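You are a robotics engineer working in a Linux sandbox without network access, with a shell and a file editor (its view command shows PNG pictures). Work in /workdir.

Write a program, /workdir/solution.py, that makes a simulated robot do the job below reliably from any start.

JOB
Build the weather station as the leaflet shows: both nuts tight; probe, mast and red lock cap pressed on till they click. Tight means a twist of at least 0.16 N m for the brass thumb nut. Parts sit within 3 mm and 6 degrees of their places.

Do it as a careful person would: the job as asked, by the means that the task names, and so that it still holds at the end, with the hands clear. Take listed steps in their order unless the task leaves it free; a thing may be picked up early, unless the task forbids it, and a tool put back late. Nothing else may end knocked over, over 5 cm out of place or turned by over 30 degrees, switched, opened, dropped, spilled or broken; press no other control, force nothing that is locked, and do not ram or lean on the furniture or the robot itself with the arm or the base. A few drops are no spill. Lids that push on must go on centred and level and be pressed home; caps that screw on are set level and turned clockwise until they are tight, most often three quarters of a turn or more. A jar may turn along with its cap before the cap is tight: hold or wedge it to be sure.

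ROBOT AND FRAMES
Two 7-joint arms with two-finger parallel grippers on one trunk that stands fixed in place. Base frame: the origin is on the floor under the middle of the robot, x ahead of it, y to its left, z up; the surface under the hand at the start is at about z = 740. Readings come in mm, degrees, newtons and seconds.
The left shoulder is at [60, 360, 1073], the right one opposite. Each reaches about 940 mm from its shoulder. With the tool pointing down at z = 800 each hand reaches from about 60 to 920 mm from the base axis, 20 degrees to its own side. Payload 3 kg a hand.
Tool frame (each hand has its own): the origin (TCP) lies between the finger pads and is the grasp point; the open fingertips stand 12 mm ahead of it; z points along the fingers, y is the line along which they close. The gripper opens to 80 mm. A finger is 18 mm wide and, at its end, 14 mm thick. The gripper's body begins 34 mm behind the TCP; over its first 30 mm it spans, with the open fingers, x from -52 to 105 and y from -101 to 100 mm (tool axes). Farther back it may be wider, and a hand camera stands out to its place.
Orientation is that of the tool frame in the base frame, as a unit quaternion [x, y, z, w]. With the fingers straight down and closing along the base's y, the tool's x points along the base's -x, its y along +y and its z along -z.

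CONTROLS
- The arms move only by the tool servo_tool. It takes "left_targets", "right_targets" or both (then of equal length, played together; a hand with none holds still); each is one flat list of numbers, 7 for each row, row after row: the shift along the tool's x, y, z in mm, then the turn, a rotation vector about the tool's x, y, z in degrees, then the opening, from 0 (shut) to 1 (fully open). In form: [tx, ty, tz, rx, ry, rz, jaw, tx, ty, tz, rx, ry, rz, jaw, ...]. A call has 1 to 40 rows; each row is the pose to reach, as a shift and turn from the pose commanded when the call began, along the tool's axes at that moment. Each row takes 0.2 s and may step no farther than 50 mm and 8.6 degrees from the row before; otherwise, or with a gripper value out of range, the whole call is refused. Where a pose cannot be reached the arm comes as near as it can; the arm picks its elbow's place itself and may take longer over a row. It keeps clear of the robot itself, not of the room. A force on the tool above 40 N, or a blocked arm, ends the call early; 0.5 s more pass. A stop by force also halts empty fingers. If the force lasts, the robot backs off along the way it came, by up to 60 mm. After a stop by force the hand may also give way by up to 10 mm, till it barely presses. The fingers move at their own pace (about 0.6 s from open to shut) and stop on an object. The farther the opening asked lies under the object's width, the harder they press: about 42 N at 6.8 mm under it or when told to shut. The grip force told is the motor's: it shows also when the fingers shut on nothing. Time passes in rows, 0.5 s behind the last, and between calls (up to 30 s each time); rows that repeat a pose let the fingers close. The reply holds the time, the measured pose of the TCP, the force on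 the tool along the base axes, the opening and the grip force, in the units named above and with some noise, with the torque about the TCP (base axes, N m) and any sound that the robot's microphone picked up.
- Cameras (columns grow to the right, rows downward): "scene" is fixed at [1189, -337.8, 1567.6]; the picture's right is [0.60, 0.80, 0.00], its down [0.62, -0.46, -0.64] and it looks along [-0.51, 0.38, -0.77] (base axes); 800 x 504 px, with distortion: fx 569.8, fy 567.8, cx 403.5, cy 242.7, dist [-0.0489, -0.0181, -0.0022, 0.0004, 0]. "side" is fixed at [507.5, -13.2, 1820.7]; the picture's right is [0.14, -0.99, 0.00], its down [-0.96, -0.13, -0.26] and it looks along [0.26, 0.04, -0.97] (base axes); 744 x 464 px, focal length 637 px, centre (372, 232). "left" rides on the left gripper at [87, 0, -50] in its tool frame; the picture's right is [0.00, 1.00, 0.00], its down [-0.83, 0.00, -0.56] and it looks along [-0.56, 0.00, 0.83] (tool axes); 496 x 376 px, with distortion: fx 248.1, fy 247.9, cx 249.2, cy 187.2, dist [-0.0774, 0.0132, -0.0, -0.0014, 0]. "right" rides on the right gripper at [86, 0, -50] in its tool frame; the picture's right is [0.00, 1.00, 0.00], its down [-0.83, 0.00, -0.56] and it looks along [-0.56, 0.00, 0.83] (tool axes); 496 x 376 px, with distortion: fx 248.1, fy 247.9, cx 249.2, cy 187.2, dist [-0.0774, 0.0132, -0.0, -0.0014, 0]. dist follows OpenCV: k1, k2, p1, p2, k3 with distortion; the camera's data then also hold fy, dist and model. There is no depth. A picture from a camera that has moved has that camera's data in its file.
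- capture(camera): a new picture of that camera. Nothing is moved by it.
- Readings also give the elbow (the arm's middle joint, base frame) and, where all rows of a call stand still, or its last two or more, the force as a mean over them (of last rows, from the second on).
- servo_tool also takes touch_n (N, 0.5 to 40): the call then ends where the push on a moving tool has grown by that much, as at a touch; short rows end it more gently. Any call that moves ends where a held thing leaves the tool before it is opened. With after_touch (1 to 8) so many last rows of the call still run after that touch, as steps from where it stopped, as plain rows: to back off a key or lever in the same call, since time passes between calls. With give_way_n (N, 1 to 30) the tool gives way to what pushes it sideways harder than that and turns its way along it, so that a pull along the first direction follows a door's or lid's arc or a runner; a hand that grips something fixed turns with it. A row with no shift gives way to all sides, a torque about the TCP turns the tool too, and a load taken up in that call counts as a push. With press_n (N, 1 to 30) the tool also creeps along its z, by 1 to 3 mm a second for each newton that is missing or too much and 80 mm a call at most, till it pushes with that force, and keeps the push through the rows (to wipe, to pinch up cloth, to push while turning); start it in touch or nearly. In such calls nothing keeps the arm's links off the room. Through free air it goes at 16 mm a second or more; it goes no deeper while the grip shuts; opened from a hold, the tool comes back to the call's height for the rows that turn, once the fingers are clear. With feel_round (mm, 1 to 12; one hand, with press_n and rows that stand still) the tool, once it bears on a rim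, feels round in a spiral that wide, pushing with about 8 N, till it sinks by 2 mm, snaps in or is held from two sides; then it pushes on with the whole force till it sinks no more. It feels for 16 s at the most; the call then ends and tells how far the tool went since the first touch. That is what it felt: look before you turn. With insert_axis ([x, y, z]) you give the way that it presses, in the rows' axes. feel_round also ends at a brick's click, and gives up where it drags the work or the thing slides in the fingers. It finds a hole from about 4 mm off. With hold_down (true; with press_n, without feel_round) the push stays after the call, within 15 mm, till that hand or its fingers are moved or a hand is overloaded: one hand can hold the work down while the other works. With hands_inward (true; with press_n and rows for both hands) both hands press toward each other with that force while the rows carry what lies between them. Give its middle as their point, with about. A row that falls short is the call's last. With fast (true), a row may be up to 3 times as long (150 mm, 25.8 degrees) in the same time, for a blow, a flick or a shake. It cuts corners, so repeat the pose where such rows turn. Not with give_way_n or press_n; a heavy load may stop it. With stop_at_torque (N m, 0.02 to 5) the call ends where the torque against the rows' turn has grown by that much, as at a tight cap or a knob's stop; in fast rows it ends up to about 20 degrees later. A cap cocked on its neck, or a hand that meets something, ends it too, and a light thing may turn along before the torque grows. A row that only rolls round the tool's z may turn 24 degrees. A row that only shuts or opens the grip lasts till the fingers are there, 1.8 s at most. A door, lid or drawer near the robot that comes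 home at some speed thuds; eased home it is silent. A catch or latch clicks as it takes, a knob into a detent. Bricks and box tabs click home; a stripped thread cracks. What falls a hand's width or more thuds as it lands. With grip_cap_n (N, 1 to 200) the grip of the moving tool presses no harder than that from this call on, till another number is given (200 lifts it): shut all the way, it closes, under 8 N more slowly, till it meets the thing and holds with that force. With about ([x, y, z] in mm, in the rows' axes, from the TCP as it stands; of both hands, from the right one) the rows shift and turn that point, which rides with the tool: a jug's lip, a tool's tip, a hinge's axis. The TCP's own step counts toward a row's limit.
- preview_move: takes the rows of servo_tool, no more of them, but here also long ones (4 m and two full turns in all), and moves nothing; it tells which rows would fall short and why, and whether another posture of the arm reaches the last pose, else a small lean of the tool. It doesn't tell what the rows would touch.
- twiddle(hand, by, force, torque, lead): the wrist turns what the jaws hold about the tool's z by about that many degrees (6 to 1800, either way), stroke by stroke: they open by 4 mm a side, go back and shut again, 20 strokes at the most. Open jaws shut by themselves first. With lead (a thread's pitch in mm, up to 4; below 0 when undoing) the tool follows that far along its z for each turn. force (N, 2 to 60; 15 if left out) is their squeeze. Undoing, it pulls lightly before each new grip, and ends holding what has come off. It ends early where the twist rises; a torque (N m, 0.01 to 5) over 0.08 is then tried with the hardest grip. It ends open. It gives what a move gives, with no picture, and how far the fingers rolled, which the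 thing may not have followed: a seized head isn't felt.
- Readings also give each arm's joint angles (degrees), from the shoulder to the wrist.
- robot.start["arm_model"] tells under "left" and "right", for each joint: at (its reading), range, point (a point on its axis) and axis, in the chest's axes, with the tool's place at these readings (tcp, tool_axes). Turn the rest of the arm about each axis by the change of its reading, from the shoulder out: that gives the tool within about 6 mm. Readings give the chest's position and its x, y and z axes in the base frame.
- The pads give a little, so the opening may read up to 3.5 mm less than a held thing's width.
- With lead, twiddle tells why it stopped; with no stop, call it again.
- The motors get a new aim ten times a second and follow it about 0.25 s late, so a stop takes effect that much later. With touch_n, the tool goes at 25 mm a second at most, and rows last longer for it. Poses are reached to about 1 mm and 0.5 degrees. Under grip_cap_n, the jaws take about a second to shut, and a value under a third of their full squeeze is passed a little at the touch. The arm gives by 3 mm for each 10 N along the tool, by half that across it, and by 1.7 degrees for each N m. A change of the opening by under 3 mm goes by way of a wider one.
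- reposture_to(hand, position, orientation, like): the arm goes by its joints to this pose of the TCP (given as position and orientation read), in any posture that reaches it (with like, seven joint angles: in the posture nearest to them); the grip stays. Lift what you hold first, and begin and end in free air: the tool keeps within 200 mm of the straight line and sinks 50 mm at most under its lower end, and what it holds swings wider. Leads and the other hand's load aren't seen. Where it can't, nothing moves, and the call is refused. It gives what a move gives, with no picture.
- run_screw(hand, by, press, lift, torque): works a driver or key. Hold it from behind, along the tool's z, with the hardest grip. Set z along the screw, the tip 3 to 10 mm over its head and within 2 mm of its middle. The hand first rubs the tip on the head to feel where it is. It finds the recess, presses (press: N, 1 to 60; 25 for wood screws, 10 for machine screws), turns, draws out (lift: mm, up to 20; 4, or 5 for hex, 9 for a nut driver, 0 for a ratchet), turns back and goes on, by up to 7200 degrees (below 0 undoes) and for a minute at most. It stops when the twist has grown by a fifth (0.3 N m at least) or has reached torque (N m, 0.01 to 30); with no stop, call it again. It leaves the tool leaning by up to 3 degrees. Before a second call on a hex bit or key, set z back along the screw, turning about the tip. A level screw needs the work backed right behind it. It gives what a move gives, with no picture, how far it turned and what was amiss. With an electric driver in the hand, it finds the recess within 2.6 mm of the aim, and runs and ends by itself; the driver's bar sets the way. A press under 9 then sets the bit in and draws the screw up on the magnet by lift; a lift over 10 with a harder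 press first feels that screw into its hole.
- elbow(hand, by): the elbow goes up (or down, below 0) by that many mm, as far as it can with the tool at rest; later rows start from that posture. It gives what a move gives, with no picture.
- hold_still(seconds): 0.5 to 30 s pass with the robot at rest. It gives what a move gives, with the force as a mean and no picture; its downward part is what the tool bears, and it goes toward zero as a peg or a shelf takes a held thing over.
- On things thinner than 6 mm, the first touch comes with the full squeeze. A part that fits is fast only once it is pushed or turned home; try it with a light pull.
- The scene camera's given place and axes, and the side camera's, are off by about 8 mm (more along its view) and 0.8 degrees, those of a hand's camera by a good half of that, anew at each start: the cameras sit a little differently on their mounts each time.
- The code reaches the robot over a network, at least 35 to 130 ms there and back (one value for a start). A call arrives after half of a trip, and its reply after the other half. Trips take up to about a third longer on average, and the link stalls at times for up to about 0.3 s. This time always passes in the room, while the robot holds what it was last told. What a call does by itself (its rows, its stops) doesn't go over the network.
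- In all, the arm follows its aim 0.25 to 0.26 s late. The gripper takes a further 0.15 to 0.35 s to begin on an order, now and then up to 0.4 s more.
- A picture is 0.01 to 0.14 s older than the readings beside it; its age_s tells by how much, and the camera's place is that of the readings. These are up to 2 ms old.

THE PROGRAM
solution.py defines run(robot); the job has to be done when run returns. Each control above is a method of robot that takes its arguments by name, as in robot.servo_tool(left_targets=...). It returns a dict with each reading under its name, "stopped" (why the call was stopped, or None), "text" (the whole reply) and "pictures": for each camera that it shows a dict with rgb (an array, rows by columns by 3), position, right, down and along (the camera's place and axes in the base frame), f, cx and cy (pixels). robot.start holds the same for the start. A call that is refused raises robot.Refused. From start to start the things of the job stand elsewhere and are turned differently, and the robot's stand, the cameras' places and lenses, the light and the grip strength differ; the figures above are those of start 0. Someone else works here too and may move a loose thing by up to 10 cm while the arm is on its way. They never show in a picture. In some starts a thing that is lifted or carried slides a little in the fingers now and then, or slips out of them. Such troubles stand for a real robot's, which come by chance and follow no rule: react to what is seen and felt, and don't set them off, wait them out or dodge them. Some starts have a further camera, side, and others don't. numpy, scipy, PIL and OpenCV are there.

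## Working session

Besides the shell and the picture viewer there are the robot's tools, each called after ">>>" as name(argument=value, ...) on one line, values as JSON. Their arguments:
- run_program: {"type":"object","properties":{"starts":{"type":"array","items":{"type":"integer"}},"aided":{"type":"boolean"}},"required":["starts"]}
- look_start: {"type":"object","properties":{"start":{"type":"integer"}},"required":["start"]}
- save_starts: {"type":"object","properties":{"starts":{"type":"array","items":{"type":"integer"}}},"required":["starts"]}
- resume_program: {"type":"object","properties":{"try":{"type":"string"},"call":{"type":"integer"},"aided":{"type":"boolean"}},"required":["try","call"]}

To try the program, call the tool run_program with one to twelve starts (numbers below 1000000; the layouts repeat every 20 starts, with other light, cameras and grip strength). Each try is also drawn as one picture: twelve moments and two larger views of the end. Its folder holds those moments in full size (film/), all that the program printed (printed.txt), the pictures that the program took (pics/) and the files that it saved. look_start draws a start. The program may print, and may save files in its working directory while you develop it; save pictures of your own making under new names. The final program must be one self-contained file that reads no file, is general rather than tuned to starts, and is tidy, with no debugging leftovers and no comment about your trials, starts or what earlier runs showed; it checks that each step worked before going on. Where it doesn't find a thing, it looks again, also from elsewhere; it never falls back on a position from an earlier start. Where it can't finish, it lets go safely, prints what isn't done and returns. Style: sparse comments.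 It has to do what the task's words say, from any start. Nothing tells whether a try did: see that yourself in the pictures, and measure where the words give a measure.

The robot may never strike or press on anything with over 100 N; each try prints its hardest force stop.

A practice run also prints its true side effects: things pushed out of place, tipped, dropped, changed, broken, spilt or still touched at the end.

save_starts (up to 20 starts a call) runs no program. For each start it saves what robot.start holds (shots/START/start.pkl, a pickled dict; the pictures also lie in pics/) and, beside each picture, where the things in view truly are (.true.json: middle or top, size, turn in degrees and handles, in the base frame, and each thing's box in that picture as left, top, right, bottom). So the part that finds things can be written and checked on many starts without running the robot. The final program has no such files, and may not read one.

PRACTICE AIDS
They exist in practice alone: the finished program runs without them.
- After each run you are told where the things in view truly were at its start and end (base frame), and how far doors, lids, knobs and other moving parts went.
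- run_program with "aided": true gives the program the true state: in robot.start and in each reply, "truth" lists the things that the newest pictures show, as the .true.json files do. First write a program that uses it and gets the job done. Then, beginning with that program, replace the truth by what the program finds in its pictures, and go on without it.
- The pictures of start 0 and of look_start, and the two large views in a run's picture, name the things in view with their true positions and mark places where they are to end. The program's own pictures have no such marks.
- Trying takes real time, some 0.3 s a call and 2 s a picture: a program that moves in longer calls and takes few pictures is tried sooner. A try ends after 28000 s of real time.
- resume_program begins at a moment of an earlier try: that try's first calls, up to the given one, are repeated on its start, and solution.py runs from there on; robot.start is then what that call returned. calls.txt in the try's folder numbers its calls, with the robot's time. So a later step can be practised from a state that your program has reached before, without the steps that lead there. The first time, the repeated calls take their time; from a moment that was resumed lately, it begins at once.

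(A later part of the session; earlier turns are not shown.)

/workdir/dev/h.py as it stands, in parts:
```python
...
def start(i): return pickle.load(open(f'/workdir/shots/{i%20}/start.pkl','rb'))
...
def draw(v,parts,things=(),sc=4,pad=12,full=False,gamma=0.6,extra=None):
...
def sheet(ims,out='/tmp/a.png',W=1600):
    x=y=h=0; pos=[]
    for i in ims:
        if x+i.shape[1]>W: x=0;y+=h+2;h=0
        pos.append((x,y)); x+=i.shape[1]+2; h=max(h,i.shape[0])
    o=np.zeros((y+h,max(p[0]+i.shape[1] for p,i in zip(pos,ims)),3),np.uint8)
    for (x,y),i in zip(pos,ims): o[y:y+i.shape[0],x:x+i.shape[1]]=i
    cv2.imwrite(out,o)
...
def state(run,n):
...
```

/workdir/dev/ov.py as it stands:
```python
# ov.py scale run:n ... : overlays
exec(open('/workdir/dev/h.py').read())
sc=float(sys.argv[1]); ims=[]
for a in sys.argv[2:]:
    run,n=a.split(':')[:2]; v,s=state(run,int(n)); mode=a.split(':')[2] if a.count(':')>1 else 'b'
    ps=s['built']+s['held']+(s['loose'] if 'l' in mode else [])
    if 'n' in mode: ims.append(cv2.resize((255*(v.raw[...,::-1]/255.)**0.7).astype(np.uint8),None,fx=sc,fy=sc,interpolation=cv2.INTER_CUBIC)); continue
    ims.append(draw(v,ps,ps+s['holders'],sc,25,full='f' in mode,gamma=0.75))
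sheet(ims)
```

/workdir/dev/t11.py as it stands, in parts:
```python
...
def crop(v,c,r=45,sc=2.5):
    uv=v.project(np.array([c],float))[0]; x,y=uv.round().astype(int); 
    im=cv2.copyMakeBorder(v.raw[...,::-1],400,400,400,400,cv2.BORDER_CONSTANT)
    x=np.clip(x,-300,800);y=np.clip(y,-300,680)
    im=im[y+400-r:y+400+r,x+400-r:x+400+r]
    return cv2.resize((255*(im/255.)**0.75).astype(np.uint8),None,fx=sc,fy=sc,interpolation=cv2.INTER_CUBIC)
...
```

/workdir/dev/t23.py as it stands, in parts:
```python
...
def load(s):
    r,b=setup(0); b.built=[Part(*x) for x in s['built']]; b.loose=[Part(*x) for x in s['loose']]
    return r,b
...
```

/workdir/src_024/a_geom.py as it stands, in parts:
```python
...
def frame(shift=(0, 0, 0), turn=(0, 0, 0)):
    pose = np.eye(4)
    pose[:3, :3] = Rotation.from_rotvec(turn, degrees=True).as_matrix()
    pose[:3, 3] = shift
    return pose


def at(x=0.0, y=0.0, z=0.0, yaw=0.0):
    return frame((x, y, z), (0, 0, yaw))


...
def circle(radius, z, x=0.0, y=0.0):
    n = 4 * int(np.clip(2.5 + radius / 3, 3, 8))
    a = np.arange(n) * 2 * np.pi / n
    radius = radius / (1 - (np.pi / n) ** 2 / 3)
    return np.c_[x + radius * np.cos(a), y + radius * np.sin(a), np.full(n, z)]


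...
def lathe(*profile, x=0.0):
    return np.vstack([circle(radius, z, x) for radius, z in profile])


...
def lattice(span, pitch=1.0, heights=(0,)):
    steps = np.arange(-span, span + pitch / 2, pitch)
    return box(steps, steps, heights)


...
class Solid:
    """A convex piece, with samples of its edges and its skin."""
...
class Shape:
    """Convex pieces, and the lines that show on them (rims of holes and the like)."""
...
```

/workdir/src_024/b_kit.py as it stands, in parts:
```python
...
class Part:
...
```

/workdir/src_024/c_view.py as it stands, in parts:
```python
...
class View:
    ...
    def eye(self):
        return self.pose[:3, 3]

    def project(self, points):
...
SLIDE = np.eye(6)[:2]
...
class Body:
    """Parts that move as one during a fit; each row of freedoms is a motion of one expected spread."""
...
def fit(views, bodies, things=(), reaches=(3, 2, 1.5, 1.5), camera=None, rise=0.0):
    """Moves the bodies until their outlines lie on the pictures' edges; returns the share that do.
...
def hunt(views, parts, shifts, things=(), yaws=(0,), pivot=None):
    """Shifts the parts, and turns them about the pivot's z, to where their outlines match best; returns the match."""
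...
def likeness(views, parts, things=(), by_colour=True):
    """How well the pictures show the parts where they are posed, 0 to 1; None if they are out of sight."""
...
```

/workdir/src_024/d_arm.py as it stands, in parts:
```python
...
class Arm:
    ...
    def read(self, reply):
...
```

View /tmp/a.png

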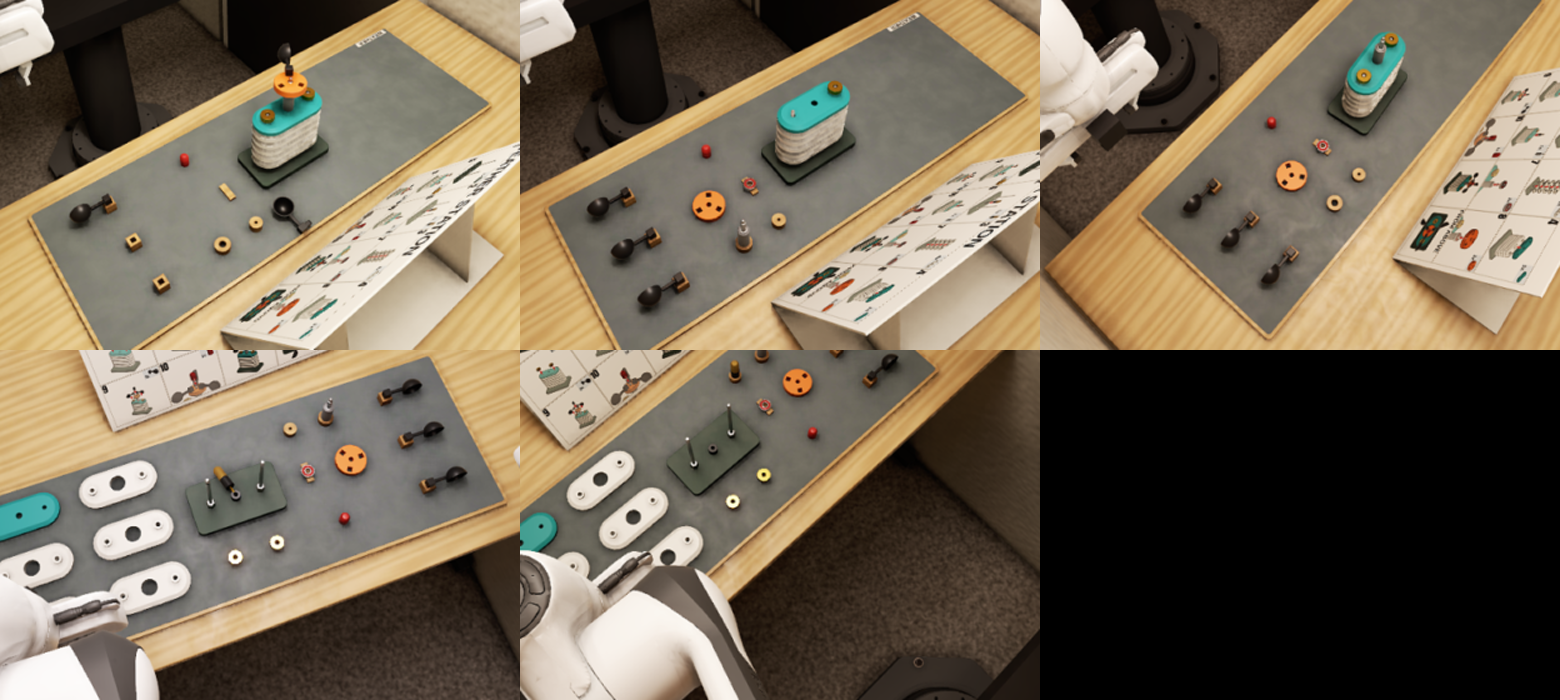

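```bash
cd /workdir; sed -n '520,566p;695,745p' runs/024_start4/log.txt | grep -v "^  [0-9.]* [lr] " | cut -c1-220; sed -n '708,752p' runs/024_start7/log.txt | grep -v "^  [0-9.]* [lr] " | cut -c1-220;  sed -n '965,978p' runs/024_start4/log.txt | grep "pic"
```

```text
TROUBLE the nut slipped out of the fingers
  pic 56 left drift 1.20
  pic 57 left drift 0.57
  pic 58 left drift 0.77
track foot 8 [(0.45), (0.45)] [0.72 0.11 0.  ] -0.29
track nut 1 [(0.64), (0.64)] [ 0.43 -0.19  0.  ] 0.00
track bearing 1 [(0.4), (0.4)] [ 0.31 -0.05  0.  ] 0.00
    starts 181 [(0.35, [687.0, 91.0, 755.0]), (0.35, [687.0, 91.0, 755.0]), (0.35, [688.0, 92.0, 755.0]), (0.27, [688.0, 92.0, 761.0]), (0.26, [689.0, 91.0, 761.0])]
    try 0.60 [688.  92. 753.] 3 -3.00 True
    try 0.61 [688.  92. 753.] 4 -3.00 False
    try 0.62 [688.  92. 753.] 3 -2.80 True
    try 0.62 [688.  92. 753.] 3 -3.10 False
    try 0.60 [688.  92. 753.] 2 -2.40 True
    try 0.62 [688.  92. 753.] 3 -3.00 False
    try 0.61 [688.  92. 753.] 4 -3.20 False
    try 0.62 [688.  92. 753.] 1 -2.40 True
search nut [754.62  39.41 874.94] 0.62 [687.76  91.52 752.85]
threaded 0.00 [755.9   80.1  885.45] 3.95
  pic 59 left drift 1.10
  pic 60 left drift 0.54
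  pic 61 left drift 0.67
    starts 46 [(0.34, [686.0, 92.0, 753.0]), (0.3, [686.0, 92.0, 755.0]), (0.23, [686.0, 92.0, 761.0]), (0.22, [688.0, 92.0, 761.0]), (0.21, [686.0, 92.0, 760.0])]
    try 0.51 [688.  91. 751.] 4 -4.80 False
    try 0.50 [688.  91. 751.] 4 -5.00 False
    try 0.50 [688.  91. 751.] 4 -4.90 False
    try 0.33 [686.  91. 756.] 89 -3.30 False
    try 0.51 [688.  91. 751.] 4 -4.80 False
    try 0.50 [688.  91. 751.] 4 -4.90 False
    try 0.33 [686.  90. 757.] 21 -1.50 True
    try 0.32 [686.  91. 756.] 89 -3.40 False
close nut 0.33 [686.4   90.37 757.13] [-0.2   0.3   0.93]

=== plan nut [665.19   5.1  748.38] 0 plan
=== plan nut [687.72  88.35 750.93] 21 plan

=== plan nut [687.72  88.35 750.93] 21 aside
direct left lean 0 lift 0.00 yaw 0 45 release 0 cost 12.49
aside left 23.70 [641.33 212.84 752.43]
  pic 67 left drift 0.35
track nut 1 [(0.2), (0.38)] [-6.29  5.48 -0.  ] 3.86
TROUBLE the nut is not between the fingers
  pic 68 left drift 1.01
  pic 69 left drift 0.62
  pic 70 left drift 0.65
track foot 9 [(0.53), (0.52)] [-0.13  0.5   0.  ] -0.25
    starts 91 [(0.25, [692.0, 88.0, 755.0]), (0.21, [582.0, -62.0, 771.0]), (0.2, [692.0, 88.0, 761.0]), (0.2, [694.0, 88.0, 761.0]), (0.2, [580.0, 177.0, 751.0])]
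    try 0.51 [694.  87. 751.] 2 -4.70 False
    try 0.15 [582. -74. 756.] 88 5.40 False
    try 0.51 [694.  87. 751.] 2 -4.70 False
    try 0.51 [694.  87. 751.] 2 -4.60 False
    try 0.15 [580. 179. 749.] 89 -2.00 True
    try 0.52 [694.  87. 751.] 2 -4.60 False
    try 0.24 [695.  90. 757.] 27 -2.20 True
    try 0.19 [692.  87. 759.] 89 -0.20 True
search nut [679.98  95.75 748.38] 0.24 [694.53  89.7  757.25]
  pic 71 left drift 0.90
  pic 72 left drift 0.29
  pic 73 left drift 0.85
    starts 46 [(0.28, [693.0, 88.0, 755.0]), (0.28, [693.0, 88.0, 755.0]), (0.26, [693.0, 87.0, 757.0]), (0.22, [695.0, 88.0, 761.0]), (0.22, [692.0, 88.0, 761.0])]
    try 0.54 [694.  87. 751.] 3 -4.90 False
    try 0.53 [694.  87. 751.] 3 -5.00 False
    try 0.53 [694.  87. 751.] 3 -4.90 False
    try 0.54 [694.  87. 751.] 3 -5.00 False
    try 0.54 [694.  87. 751.] 3 -5.00 False
TROUBLE the bearing slipped out of the fingers
  pic 55 right drift 1.37
  pic 56 right drift 0.61
  pic 57 right drift 1.30
track foot 11 [(0.55), (0.55)] [0.2  0.38 0.  ] -0.09
track cap 1 [(0.67), (0.67)] [0.14 0.13 0.  ] 0.00
track hub 1 [(0.66), (0.66)] [-0.21 -0.07  0.  ] 0.00
    starts 46 [(0.24, [701.0, 66.0, 760.0]), (0.23, [714.0, 9.0, 760.0]), (0.23, [715.0, 1.0, 760.0]), (0.23, [709.0, -8.0, 760.0]), (0.22, [705.0, 4.0, 760.0])]
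    try 0.22 [701.  65. 758.] 87 -2.30 True
    try 0.23 [705.   6. 758.] 87 -2.20 True
    try 0.16 [710.  -9. 760.] 89 -0.50 True
    try 0.27 [ 730. -170.  758.] 88 -1.90 False
    try 0.29 [709.  -2. 757.] 85 -3.80 False
    try 0.39 [703.  63. 765.] 85 4.50 False
    try 0.26 [ 726. -178.  755.] 89 -5.60 False
    try 0.43 [728.  73. 764.] 71 3.30 False
search bearing [760.5  -84.92 749.11] 0.23 [704.54   5.95 758.13]
  pic 58 left drift 0.88
  pic 59 left drift 0.29
  pic 60 left drift 0.48
    starts 21 [(0.27, [735.0, -15.0, 760.0]), (0.24, [735.0, -18.0, 760.0]), (0.23, [735.0, -15.0, 760.0]), (0.22, [734.0, -18.0, 760.0]), (0.19, [701.0, 24.0, 760.0])]
    try 0.49 [741. -13. 759.] 59 -1.80 False
    try 0.19 [697.  16. 771.] 74 10.30 False
    try 0 [704.  13. 784.] 81 23.40 False
    try 0 [697.  38. 795.] 86 34.40 False
    try 0.40 [705.  18. 758.] 63 -2.30 True
    try 0 [692.  16. 760.] 64 -1.00 True
close bearing 0.40 [704.97  17.67 758.27] [0.89 0.07 0.45]

=== plan bearing [701.85  17.42 756.71] 63 plan
  pic 91 left drift 0.38
```

```bash
cd /workdir; python3 dev/ov.py 1.05 024_start4:59:n 024_start4:60:n 024_start4:61:n 024_start4:91:n 024_start7:55:n 024_start7:59:n
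```

```text
(no output)
```

View /tmp/a.png

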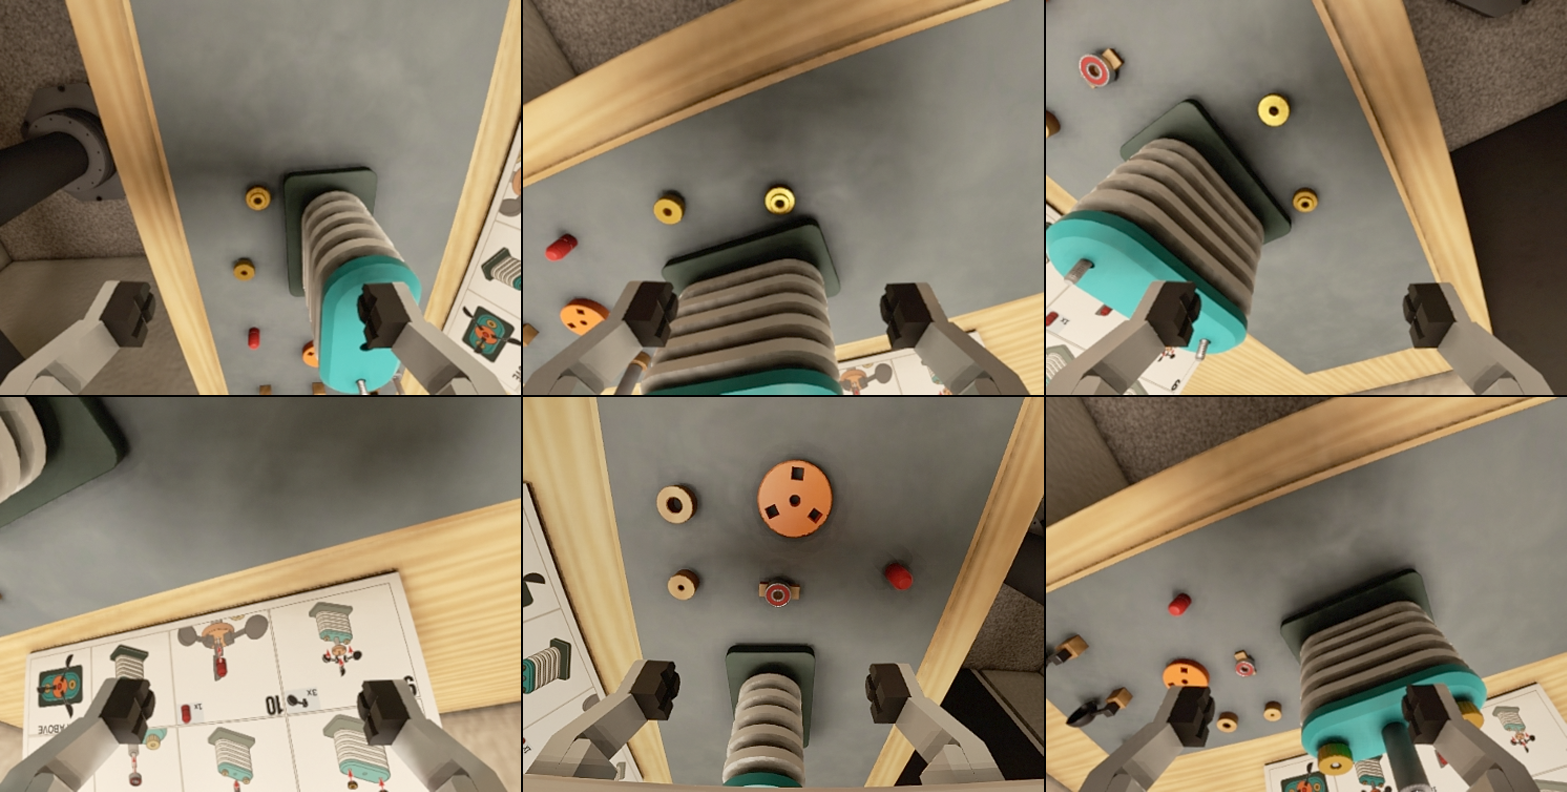

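```bash
cd /workdir; grep -n "" runs/024_start0/calls.txt | sed -n '590,596p' | cut -c1-300; cat dev/el.py | head -50; python3 - <<'E'
import pickle,pprint,numpy as np
s=pickle.load(open('shots/0/start.pkl','rb'))
m=s['arm_model']; print(m.keys())
pprint.pprint(m['right'],width=200,compact=True)
E
```

```text
590:590 1283.5 s servo_tool
591:591 1285.1 s servo_tool
592:592 1285.2 s capture
593:593 1291.7 s elbow
594:594 1293.9 s servo_tool
595:595 1296.1 s servo_tool
596:596 1298.3 s servo_tool
import re,sys,glob
for f in sorted(glob.glob(f'/workdir/runs/{sys.argv[1]}*/log.txt')):
    last={}
    for l in open(f):
        m=re.match(r'  ([\d.]+) ([lr]) (\d+) (.*?) ?\[([-\d. ]+)\] e\[.*? el(-?\d+)',l)
        if not m: continue
        t,h,n,o,p,e=m.groups(); e=int(e)
        if abs(e)>int(sys.argv[2]) and h in last and abs(e)>abs(last[h][1])+8: print(f.split('/')[3][4:],t,h,n,last[h],'->',p,e)
        last[h]=(p,e)
dict_keys(['left', 'right'])
{'at': [9.84, -8.28, 5.3, 131.78, 0.91, 56.46, 14.58],
 'axis': [[0.0, 0.0, 1.0], [-0.1709, 0.9853, 0.0], [-0.1418, -0.0246, 0.9896], [-0.2601, 0.9655, -0.0133], [0.8067, 0.2098, -0.5525], [-0.2516, 0.9678, 0.0], [0.0001, 0.0, -1.0]],
 'point': [[60.0, -360.0, 0.0], [60.0, -360.0, 0.0], [15.2, -367.8, 312.7], [94.0, -346.4, 324.5], [447.5, -253.1, 181.1], [447.5, -253.1, 181.1], [532.7, -230.9, 74.1]],
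 'range': [[-164.0, 164.0], [-99.0, 99.0], [-164.0, 164.0], [6.0, 174.0], [-164.0, 164.0], [-33.0, 179.0], [-209.0, 119.0]],
 'slides': [False, False, False, False, False, False, False],
 'tcp': [532.7, -230.9, -25.9],
 'tool_axes': [[-1.0, 0.0, -0.0001], [0.0, 1.0, 0.0], [0.0001, 0.0, -1.0]]}
```

```bash
cd /workdir; python3 - <<'E'
import cv2,glob,numpy as np
ims=[cv2.imread(sorted(glob.glob(f'runs/024_start0/film/*'))[i]) for i in (-2,-1)]
cv2.imwrite('/tmp/a.png',np.hstack(ims))
E
grep -n "^track foot" runs/024_start0/log.txt | awk '{print}' | cut -c1-90 | head -24
```

```text
81:track foot 1 [(0.65), (0.65)] [-0.01 -0.2   0.  ] -0.06
90:track foot 1 [(0.62), (0.62)] [0.06 1.68 0.  ] -0.22
109:track foot 1 [(0.67), (0.68)] [-0.88  0.31  0.  ] 0.00
121:track foot 2 [(0.6), (0.6)] [-0.04 -0.41  0.  ] -0.15
144:track foot 2 [(0.52), (0.52)] [ 0.99 -0.09  0.  ] 0.00
155:track foot 3 [(0.58), (0.58)] [-0.11  0.65  0.  ] 0.10
176:track foot 3 [(0.52), (0.51)] [ 0.52 -0.23  0.  ] 0.00
188:track foot 4 [(0.56), (0.56)] [-0.3   0.14  0.  ] 0.11
207:track foot 4 [(0.5), (0.5)] [-0.03 -0.25  0.  ] 0.00
219:track foot 5 [(0.49), (0.49)] [0.2  0.27 0.  ] 0.18
239:track foot 5 [(0.46), (0.47)] [ 0.21 -0.64  0.  ] 0.00
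251:track foot 6 [(0.52), (0.51)] [0.37 1.08 0.  ] -0.35
281:track foot 6 [(0.28), (0.28)] [-0.68 -0.44  0.  ] 0.38
323:track foot 7 [(0.36), (0.44)] [ 0.1  -0.02  0.  ] 0.00
337:track foot 8 [(0.46), (0.46)] [ 0.28 -0.29  0.  ] -0.20
366:track foot 8 [(0.47), (0.47)] [-0.22 -0.17  0.  ] -0.03
418:track foot 8 [(0.54), (0.55)] [-0.62  0.11  0.  ] 0.00
429:track foot 9 [(0.06), (0.1)] [3.93 6.19 0.  ] 0.00
440:track foot 9 [(0.11), (0.14)] [5.1  5.89 0.  ] -1.91
453:track foot 8 [(0.13), (0.15)] [0.21 0.02 0.  ] -0.00
481:track foot 8 [(-0.01), (0.02)] [-0.01  0.    0.  ] 0.00
491:track foot 8 [(0.1), (0.11)] [0.21 0.01 0.  ] -0.57
492:track foot 8 [(0.46), (0.46)] [ 0.98 -1.67  0.  ] 0.67
497:track foot 8 [(0.5), (0.5)] [0.14 0.01 0.  ] -0.18
```

```bash
cd /workdir; sed -n '404,500p' runs/024_start0/log.txt | grep -v "^  pic\|^$\|^    " | cut -c1-170 | head -60
```

```text
  509.6 l 8  [674.3 73.5 913.1] e[-0.2 -0.7 -0.1] r0.4 F[0.0 0.3 0.7] Mz0.00 op38.7 el302
  511.4 l 6  [674.1 75.3 809.9] e[-0.4 1.1 -1.1] r0.6 F[0.6 -0.3 0.3] Mz-0.02 op38.7 el288
track nut 1 [(0.61), (0.61)] [-1.03  0.82 -0.  ] 0.00
  514.2 l 3 touch=8 [673.7 74.0 766.7] e[0.0 -0.6 0.2] r0.6 F[0.1 0.7 0.8] Mz0.02 op38.7 el282
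  515.2 l 2  [674.4 74.9 765.6] e[0.9 -0.5 -0.3] r0.6 F[1.0 0.0 1.5] Mz-0.01 op38.7 el282
  516.2 l 2  [673.1 74.4 765.9] e[0.3 -1.1 -0.3] r0.6 F[0.3 0.5 0.1] Mz0.01 op38.7 el282
  517.9 l 3  [673.0 74.4 766.0] e[0.2 -1.1 -0.2] r0.6 F[-1.4 -0.1 1.3] Mz0.02 op21.9 el282
hold [ 2.19  0.   16.19] planned [ 2.06  0.   16.23]
  519.3 l 4  [672.6 74.5 795.7] e[-0.2 -1.0 -0.5] r0.6 F[0.0 -0.4 -0.4] Mz-0.02 op21.9 el288
  521.8 l 8  [688.3 77.1 904.2] e[0.3 0.2 -0.0] r0.5 F[0.3 0.1 -0.2] Mz0.01 op21.9 el297
  524.0 l 8  [755.6 83.6 927.7] e[-0.7 0.6 0.5] r0.5 F[0.0 -0.2 -1.2] Mz0.01 op21.9 el281
check_hold [(0.35), (0.3), (0.41)] [ 0.47  0.03 -0.47] [0.   3.38 0.  ]
track foot 8 [(0.54), (0.55)] [-0.62  0.11  0.  ] 0.00
  526.7 l 3  [755.3 83.6 906.4] e[-0.5 0.6 -1.0] r0.6 F[0.1 -0.5 -0.7] Mz-0.01 op21.9 el282
height 7.60 off [-0.16  0.24] False
  527.9 l 2 touch=4 [755.4 83.4 903.1] e[-0.4 0.4 3.8] r0.7 F[-0.2 0.0 0.0] Mz0.03 op21.9 el281 #2: TOUCH
height 4.30 off [-0.08  0.08] False
  541.3 l 5 press=8 feel_=3 [757.9 93.8 899.2] e[2.1 10.8 -3.9] r1.2 F[6.4 -4.3 6.8] Mz0.01 op21.9 el282 went: [2.1, 10.4, -3.9]
height 0.50 off [ 2.71 10.6 ] False
height 0.50 off [ 2.71 10.6 ] False
  543.8 l 3  [758.4 94.1 898.7] e[0.5 0.3 -0.5] r0.3 F[0.1 0.4 -0.7] Mz0.00 op29.9 el285
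  545.4 l 5  [755.8 95.4 943.8] e[-2.1 1.6 -5.4] r0.8 F[-0.1 -0.6 0.2] Mz0.00 op29.9 el289
track foot 9 [(0.06), (0.1)] [3.93 6.19 0.  ] 0.00
placed nut 0 [-0.44  0.81 -0.17] 0.10 -0.00
  549.2 l 8  [755.5 77.9 961.4] e[-0.7 0.7 -1.3] r0.5 F[0.2 -0.8 0.4] Mz-0.03 op79.7 el277
  550.8 l 5  [756.1 69.9 960.7] e[-0.0 0.3 -2.0] r0.6 F[-0.2 -0.6 -0.5] Mz-0.04 op79.7 el262
  553.4 l 8  [754.9 76.9 998.2] e[-0.0 0.1 -0.4] r0.5 F[-0.2 0.8 0.5] Mz0.00 op79.7 el260
  555.6 l 8  [754.0 85.5 997.9] e[0.5 0.3 -0.7] r0.8 F[0.2 0.4 -0.8] Mz0.02 op79.7 el259
  558.3 l 8  [757.2 87.0 997.5] e[0.3 0.6 -1.1] r0.6 F[0.6 0.0 0.7] Mz0.00 op79.7 el255
  560.5 l 8  [757.0 87.9 962.9] e[-1.1 1.1 -1.1] r0.5 F[-0.1 0.1 -0.2] Mz0.02 op79.7 el248
track foot 9 [(0.11), (0.14)] [5.1  5.89 0.  ] -1.91
placed nut 0.05 [ 0.42  0.04 -1.15] 0.20 -0.00
  566.4 l 8  [758.0 71.8 976.1] e[0.4 0.4 -0.6] r0.5 F[-0.4 0.3 -0.4] Mz0.03 op79.7 el252
  568.6 l 8  [757.9 53.7 976.7] e[0.4 0.4 -0.0] r0.3 F[0.0 -0.5 0.7] Mz0.00 op79.7 el251
  570.9 l 8  [757.0 39.9 976.7] e[-0.4 0.1 -0.0] r0.3 F[-0.4 -0.2 -0.1] Mz-0.01 op79.7 el247
  572.1 l 0 elbow=0.29 [757.0 40.0 976.6] e[-0.4 0.2 -0.1] r0.3 F[0.6 -0.2 0.3] Mz0.02 op79.7 el247 left hand out of reach, approached as far as the arm can: row 1
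  574.3 l 8  [749.7 42.7 1029.0] e[1.2 -0.8 -1.6] r0.5 F[0.9 0.3 0.0] Mz-0.02 op79.7 el241
  576.7 l 9  [734.3 50.5 1029.8] e[1.3 0.6 -0.8] r0.4 F[0.0 0.4 0.7] Mz-0.01 op79.7 el245
  579.5 l 8  [746.5 34.4 1030.4] e[1.1 -0.6 0.0] r0.6 F[-0.2 -0.5 0.3] Mz0.01 op79.7 el236
  581.9 l 9  [751.5 29.7 975.7] e[1.6 0.4 -0.2] r0.5 F[0.8 -0.1 -0.4] Mz-0.03 op79.7 el231
track foot 8 [(0.13), (0.15)] [0.21 0.02 0.  ] -0.00
track nut 1 [(0.64), (0.64)] [ 0.25 -0.14  0.  ] 0.00
track bearing 1 [(0.38), (0.38)] [ 0.15 -0.09  0.  ] 0.00
search nut [756.95  40.55 876.44] 0.49 [918.43 165.99 753.53]
threaded 0.62 [764.63  93.37 882.55] 2.88
=== plan nut [764.63  93.37 882.55] 3 plan
direct left lean 0 lift 0.00 yaw 135 75 release 0 cost 10.06
  614.0 l 7  [763.8 93.0 940.0] e[0.4 -0.5 -2.5] r0.6 F[0.1 0.1 -0.8] Mz0.00 op38.6 el253
track nut 1 [(0.6), (0.62)] [-0.05 -0.6   0.  ] 0.00
  616.8 l 3 touch=8 [763.9 91.6 897.6] e[0.1 -1.0 -0.6] r0.6 F[-0.5 -0.2 -0.4] Mz0.00 op38.6 el252
  618.4 l 3  [763.3 92.3 897.5] e[-0.5 -0.3 -0.7] r0.6 F[-2.7 1.5 -0.1] Mz0.00 op21.9 el248
hold [-0.63  0.   14.99] planned [ 0.  0. 15.]
  620.2 l 4  [763.1 91.4 929.1] e[-0.7 -1.2 0.9] r0.6 F[-1.0 0.0 0.2] Mz-0.03 op22.0 el252
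  622.6 l 8  [756.4 84.9 929.6] e[-0.6 1.1 1.1] r0.5 F[0.1 0.0 0.5] Mz-0.01 op22.0 el268
  624.0 l 4  [755.6 83.1 927.1] e[-0.6 0.4 1.2] r0.4 F[-0.7 0.0 0.4] Mz-0.04 op22.0 el268
check_hold [(0.19), (0.16), (0.13)] [-0.35  0.14 -0.44] [-0.  0.  0.]
track foot 8 [(-0.01), (0.02)] [-0.01  0.    0.  ] 0.00
  627.9 l 8  [757.9 64.1 928.0] e[-0.3 -0.2 1.9] r0.6 F[0.8 0.7 0.0] Mz-0.01 op22.0 el262
  630.5 l 10  [759.1 56.9 1013.1] e[0.1 -0.4 0.4] r0.5 F[-0.8 0.3 -1.0] Mz0.02 op22.0 el255
  633.2 l 8  [740.6 52.4 1014.0] e[0.5 0.5 1.3] r0.3 F[0.5 -0.2 -0.4] Mz0.00 op22.0 el252
```

View /tmp/a.png

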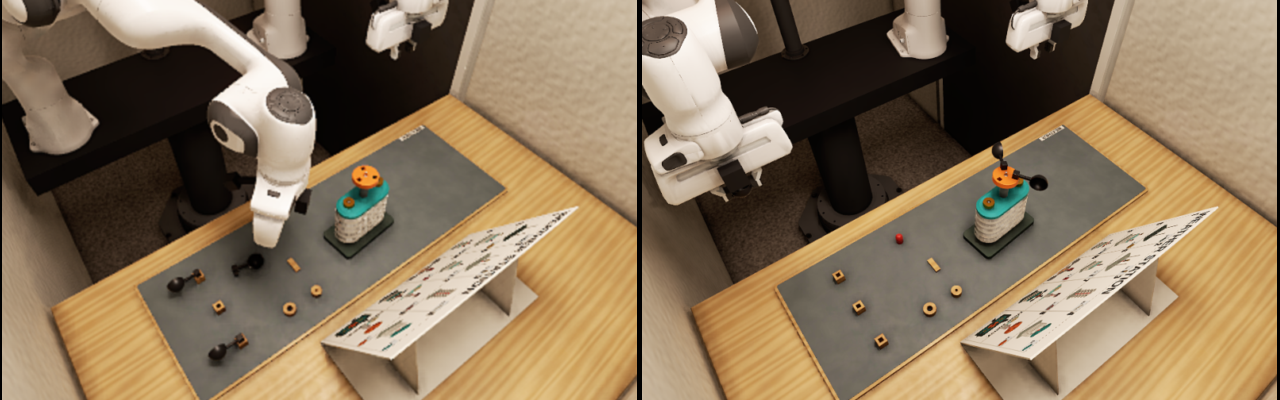

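```bash
cd /workdir; grep -n "pic" runs/024_start0/log.txt | awk -F: '$1>360 && $1<432' | cut -c1-30 | tr '\n' ' '; cat > dev/crop.py <<'E'
# crop.py scale halfsize run:n:x,y,z ... : raw crops about points
exec(open('/workdir/dev/h.py').read())
sc=float(sys.argv[1]); H=int(sys.argv[2]); ims=[]
for a in sys.argv[3:]:
    run,n,p=a.split(':'); v,s=state(run,int(n))
    P=s['held'][0].middle if p=='h' else np.array(p.split(','),float)
    u=v.project(P).astype(int); im=cv2.copyMakeBorder(v.raw[...,::-1],H,H,H,H,0)[u[1]:u[1]+2*H,u[0]:u[0]+2*H]
    if im.shape[:2]==(2*H,2*H): ims.append(cv2.resize((255*(im/255.)**0.7).astype(np.uint8),None,fx=sc,fy=sc,interpolation=cv2.INTER_CUBIC))
sheet(ims)
E
python3 dev/crop.py 3.2 48 024_start4:60:688,91,755 024_start4:61:688,91,755 024_start4:67:688,91,755 024_start4:62:665,5,755 024_start4:63:h 024_start0:36:673,74,755 024_start0:37:673,74,755 024_start0:38:673,74,755 024_start0:39:h 024_start0:40:758,94,882
```

```text
362:  pic 37 left drift 0.55 365:  pic 38 left drift 0.77 383:  pic 39 left drift 0.96 386:  pic 40 left drift 0.54 389:  pic 41 left drift 0.69 406:  pic 42 left drift 0.98 416:  pic 43 left drift 0.39 428:  pic 44 left drift 0.44 Traceback (most recent call last):
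  File "/workdir/dev/crop.py", line 6, in <module>
    P=s['held'][0].middle if p=='h' else np.array(p.split(','),float)
      ~~~~~~~~~^^^
IndexError: list index out of range
```

View /tmp/a.png

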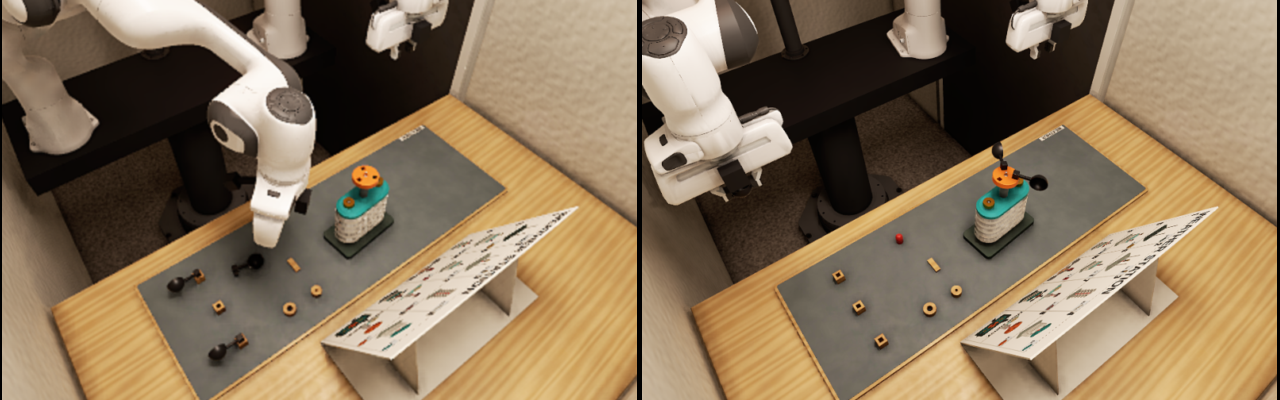

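```bash
cd /workdir; python3 dev/crop.py 3.2 48 024_start4:60:688,91,755 024_start4:61:688,91,755 024_start4:67:688,91,755 024_start4:62:665,5,755 024_start4:63:h 024_start0:39:673,74,755 024_start0:41:673,74,755 024_start0:42:673,74,755 024_start0:43:h 024_start0:44:758,94,882
```

```text
(no output)
```

View /tmp/a.png

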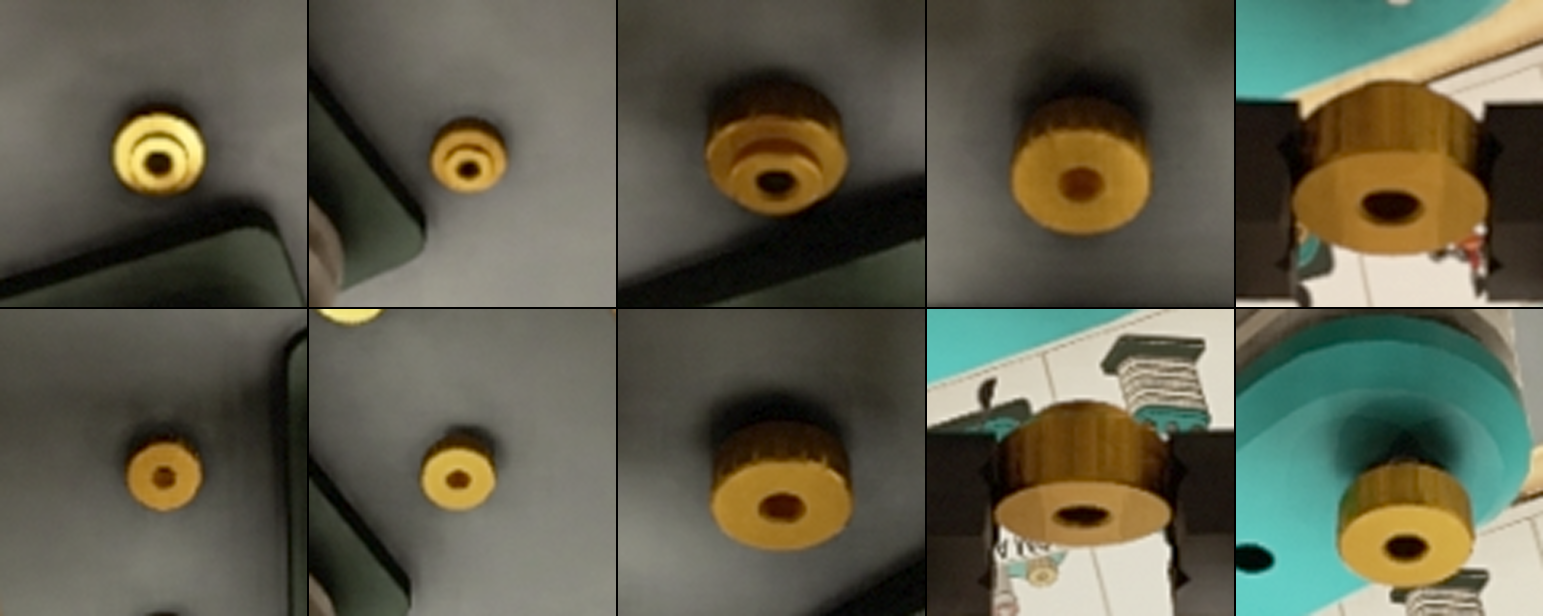

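```bash
cd /workdir/dev; cat > t30.py <<'E'
from h import *
import h
h.say=lambda *a:0
V=[state('024_start4',n)[0] for n in (56,57,58,59,60,61,67)]; s=state('024_start4',67)[1]
def shape(R,r,hc,H,hole): return Shape([Solid(lathe((R,hc),(R,H)),'brass'),Solid(lathe((r,0),(r,hc)),'brass')],[circle(R-.05,H),circle(hole,H),circle(R-.05,hc),circle(r-.05,0),circle(hole,0)])
def score(x,vs=V):
    p=Part('nut',at(688,91,s['mat']+x[3])@frame(turn=(180,0,0)),shape(*x))
    hunt(vs,[p],lattice(4),s['built']); fit(vs,[Body([p],SLIDE*2)],s['built']); return likeness(vs,[p],s['built']),p
x=np.array([11.1,7,4,13.3,3.5])
for it in range(2):
  for i,d in enumerate((.2,.25,.4,.4,.2)):
    c=[(score(x+np.eye(5)[i]*d*k)[0],k) for k in (-2,-1,0,1,2)]; x=x+np.eye(5)[i]*d*max(c)[1]; print(x,[round(a,3) for a,k in c])
sc,p=score(x); sheet([draw(v,[p],[],6,8) for v in V[3:]]); print(s['mat'])
E
timeout 300 python3 t30.py; cat walls.py | head -30
```

```text
[11.5  7.   4.  13.3  3.5] [np.float64(0.388), np.float64(0.426), np.float64(0.445), np.float64(0.464), np.float64(0.473)]
[11.5  7.5  4.  13.3  3.5] [np.float64(0.458), np.float64(0.464), np.float64(0.473), np.float64(0.483), np.float64(0.487)]
[11.5  7.5  4.4 13.3  3.5] [np.float64(0.463), np.float64(0.478), np.float64(0.487), np.float64(0.489), np.float64(0.489)]
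[11.5  7.5  4.4 13.3  3.5] [np.float64(0.465), np.float64(0.484), np.float64(0.489), np.float64(0.485), np.float64(0.464)]
[11.5  7.5  4.4 13.3  3.1] [np.float64(0.493), np.float64(0.491), np.float64(0.489), np.float64(0.487), np.float64(0.481)]
[11.7  7.5  4.4 13.3  3.1] [np.float64(0.459), np.float64(0.482), np.float64(0.493), np.float64(0.494), np.float64(0.483)]
[11.7   7.75  4.4  13.3   3.1 ] [np.float64(0.487), np.float64(0.492), np.float64(0.494), np.float64(0.497), np.float64(0.49)]
[11.7   7.75  4.4  13.3   3.1 ] [np.float64(0.485), np.float64(0.495), np.float64(0.497), np.float64(0.494), np.float64(0.482)]
[11.7   7.75  4.4  13.3   3.1 ] [np.float64(0.468), np.float64(0.489), np.float64(0.497), np.float64(0.489), np.float64(0.463)]
[11.7   7.75  4.4  13.3   3.1 ] [np.float64(0.494), np.float64(0.496), np.float64(0.497), np.float64(0.496), np.float64(0.495)]
748.3849590222757
exec(open('/workdir/dev/h.py').read())
ims=[]
for i in (0,9,10,5):
    p=start(i)['pictures']['scene']; c=Camera(np.eye(4)); v=View(p,c,80)
    xs,ys=np.meshgrid(np.arange(1500,300,-4.),np.arange(800,-800,-4.),indexing='ij')
    uv=v.project(np.dstack([xs,ys,np.full(xs.shape,740.)])).astype(np.float32)
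    im=cv2.remap(np.asarray(p['rgb'])[...,::-1].copy(),uv[...,0],uv[...,1],cv2.INTER_LINEAR)
    for y in range(-700,800,100): cv2.line(im,((800-y)//4,0),((800-y)//4,8 if y else 20),(0,255,255),1)
    for x in range(400,1500,100): cv2.line(im,(0,(1500-x)//4),(8 if x!=1000 else 20,(1500-x)//4),(0,255,255),1)
    ims.append(im)
sheet(ims,W=810)
```

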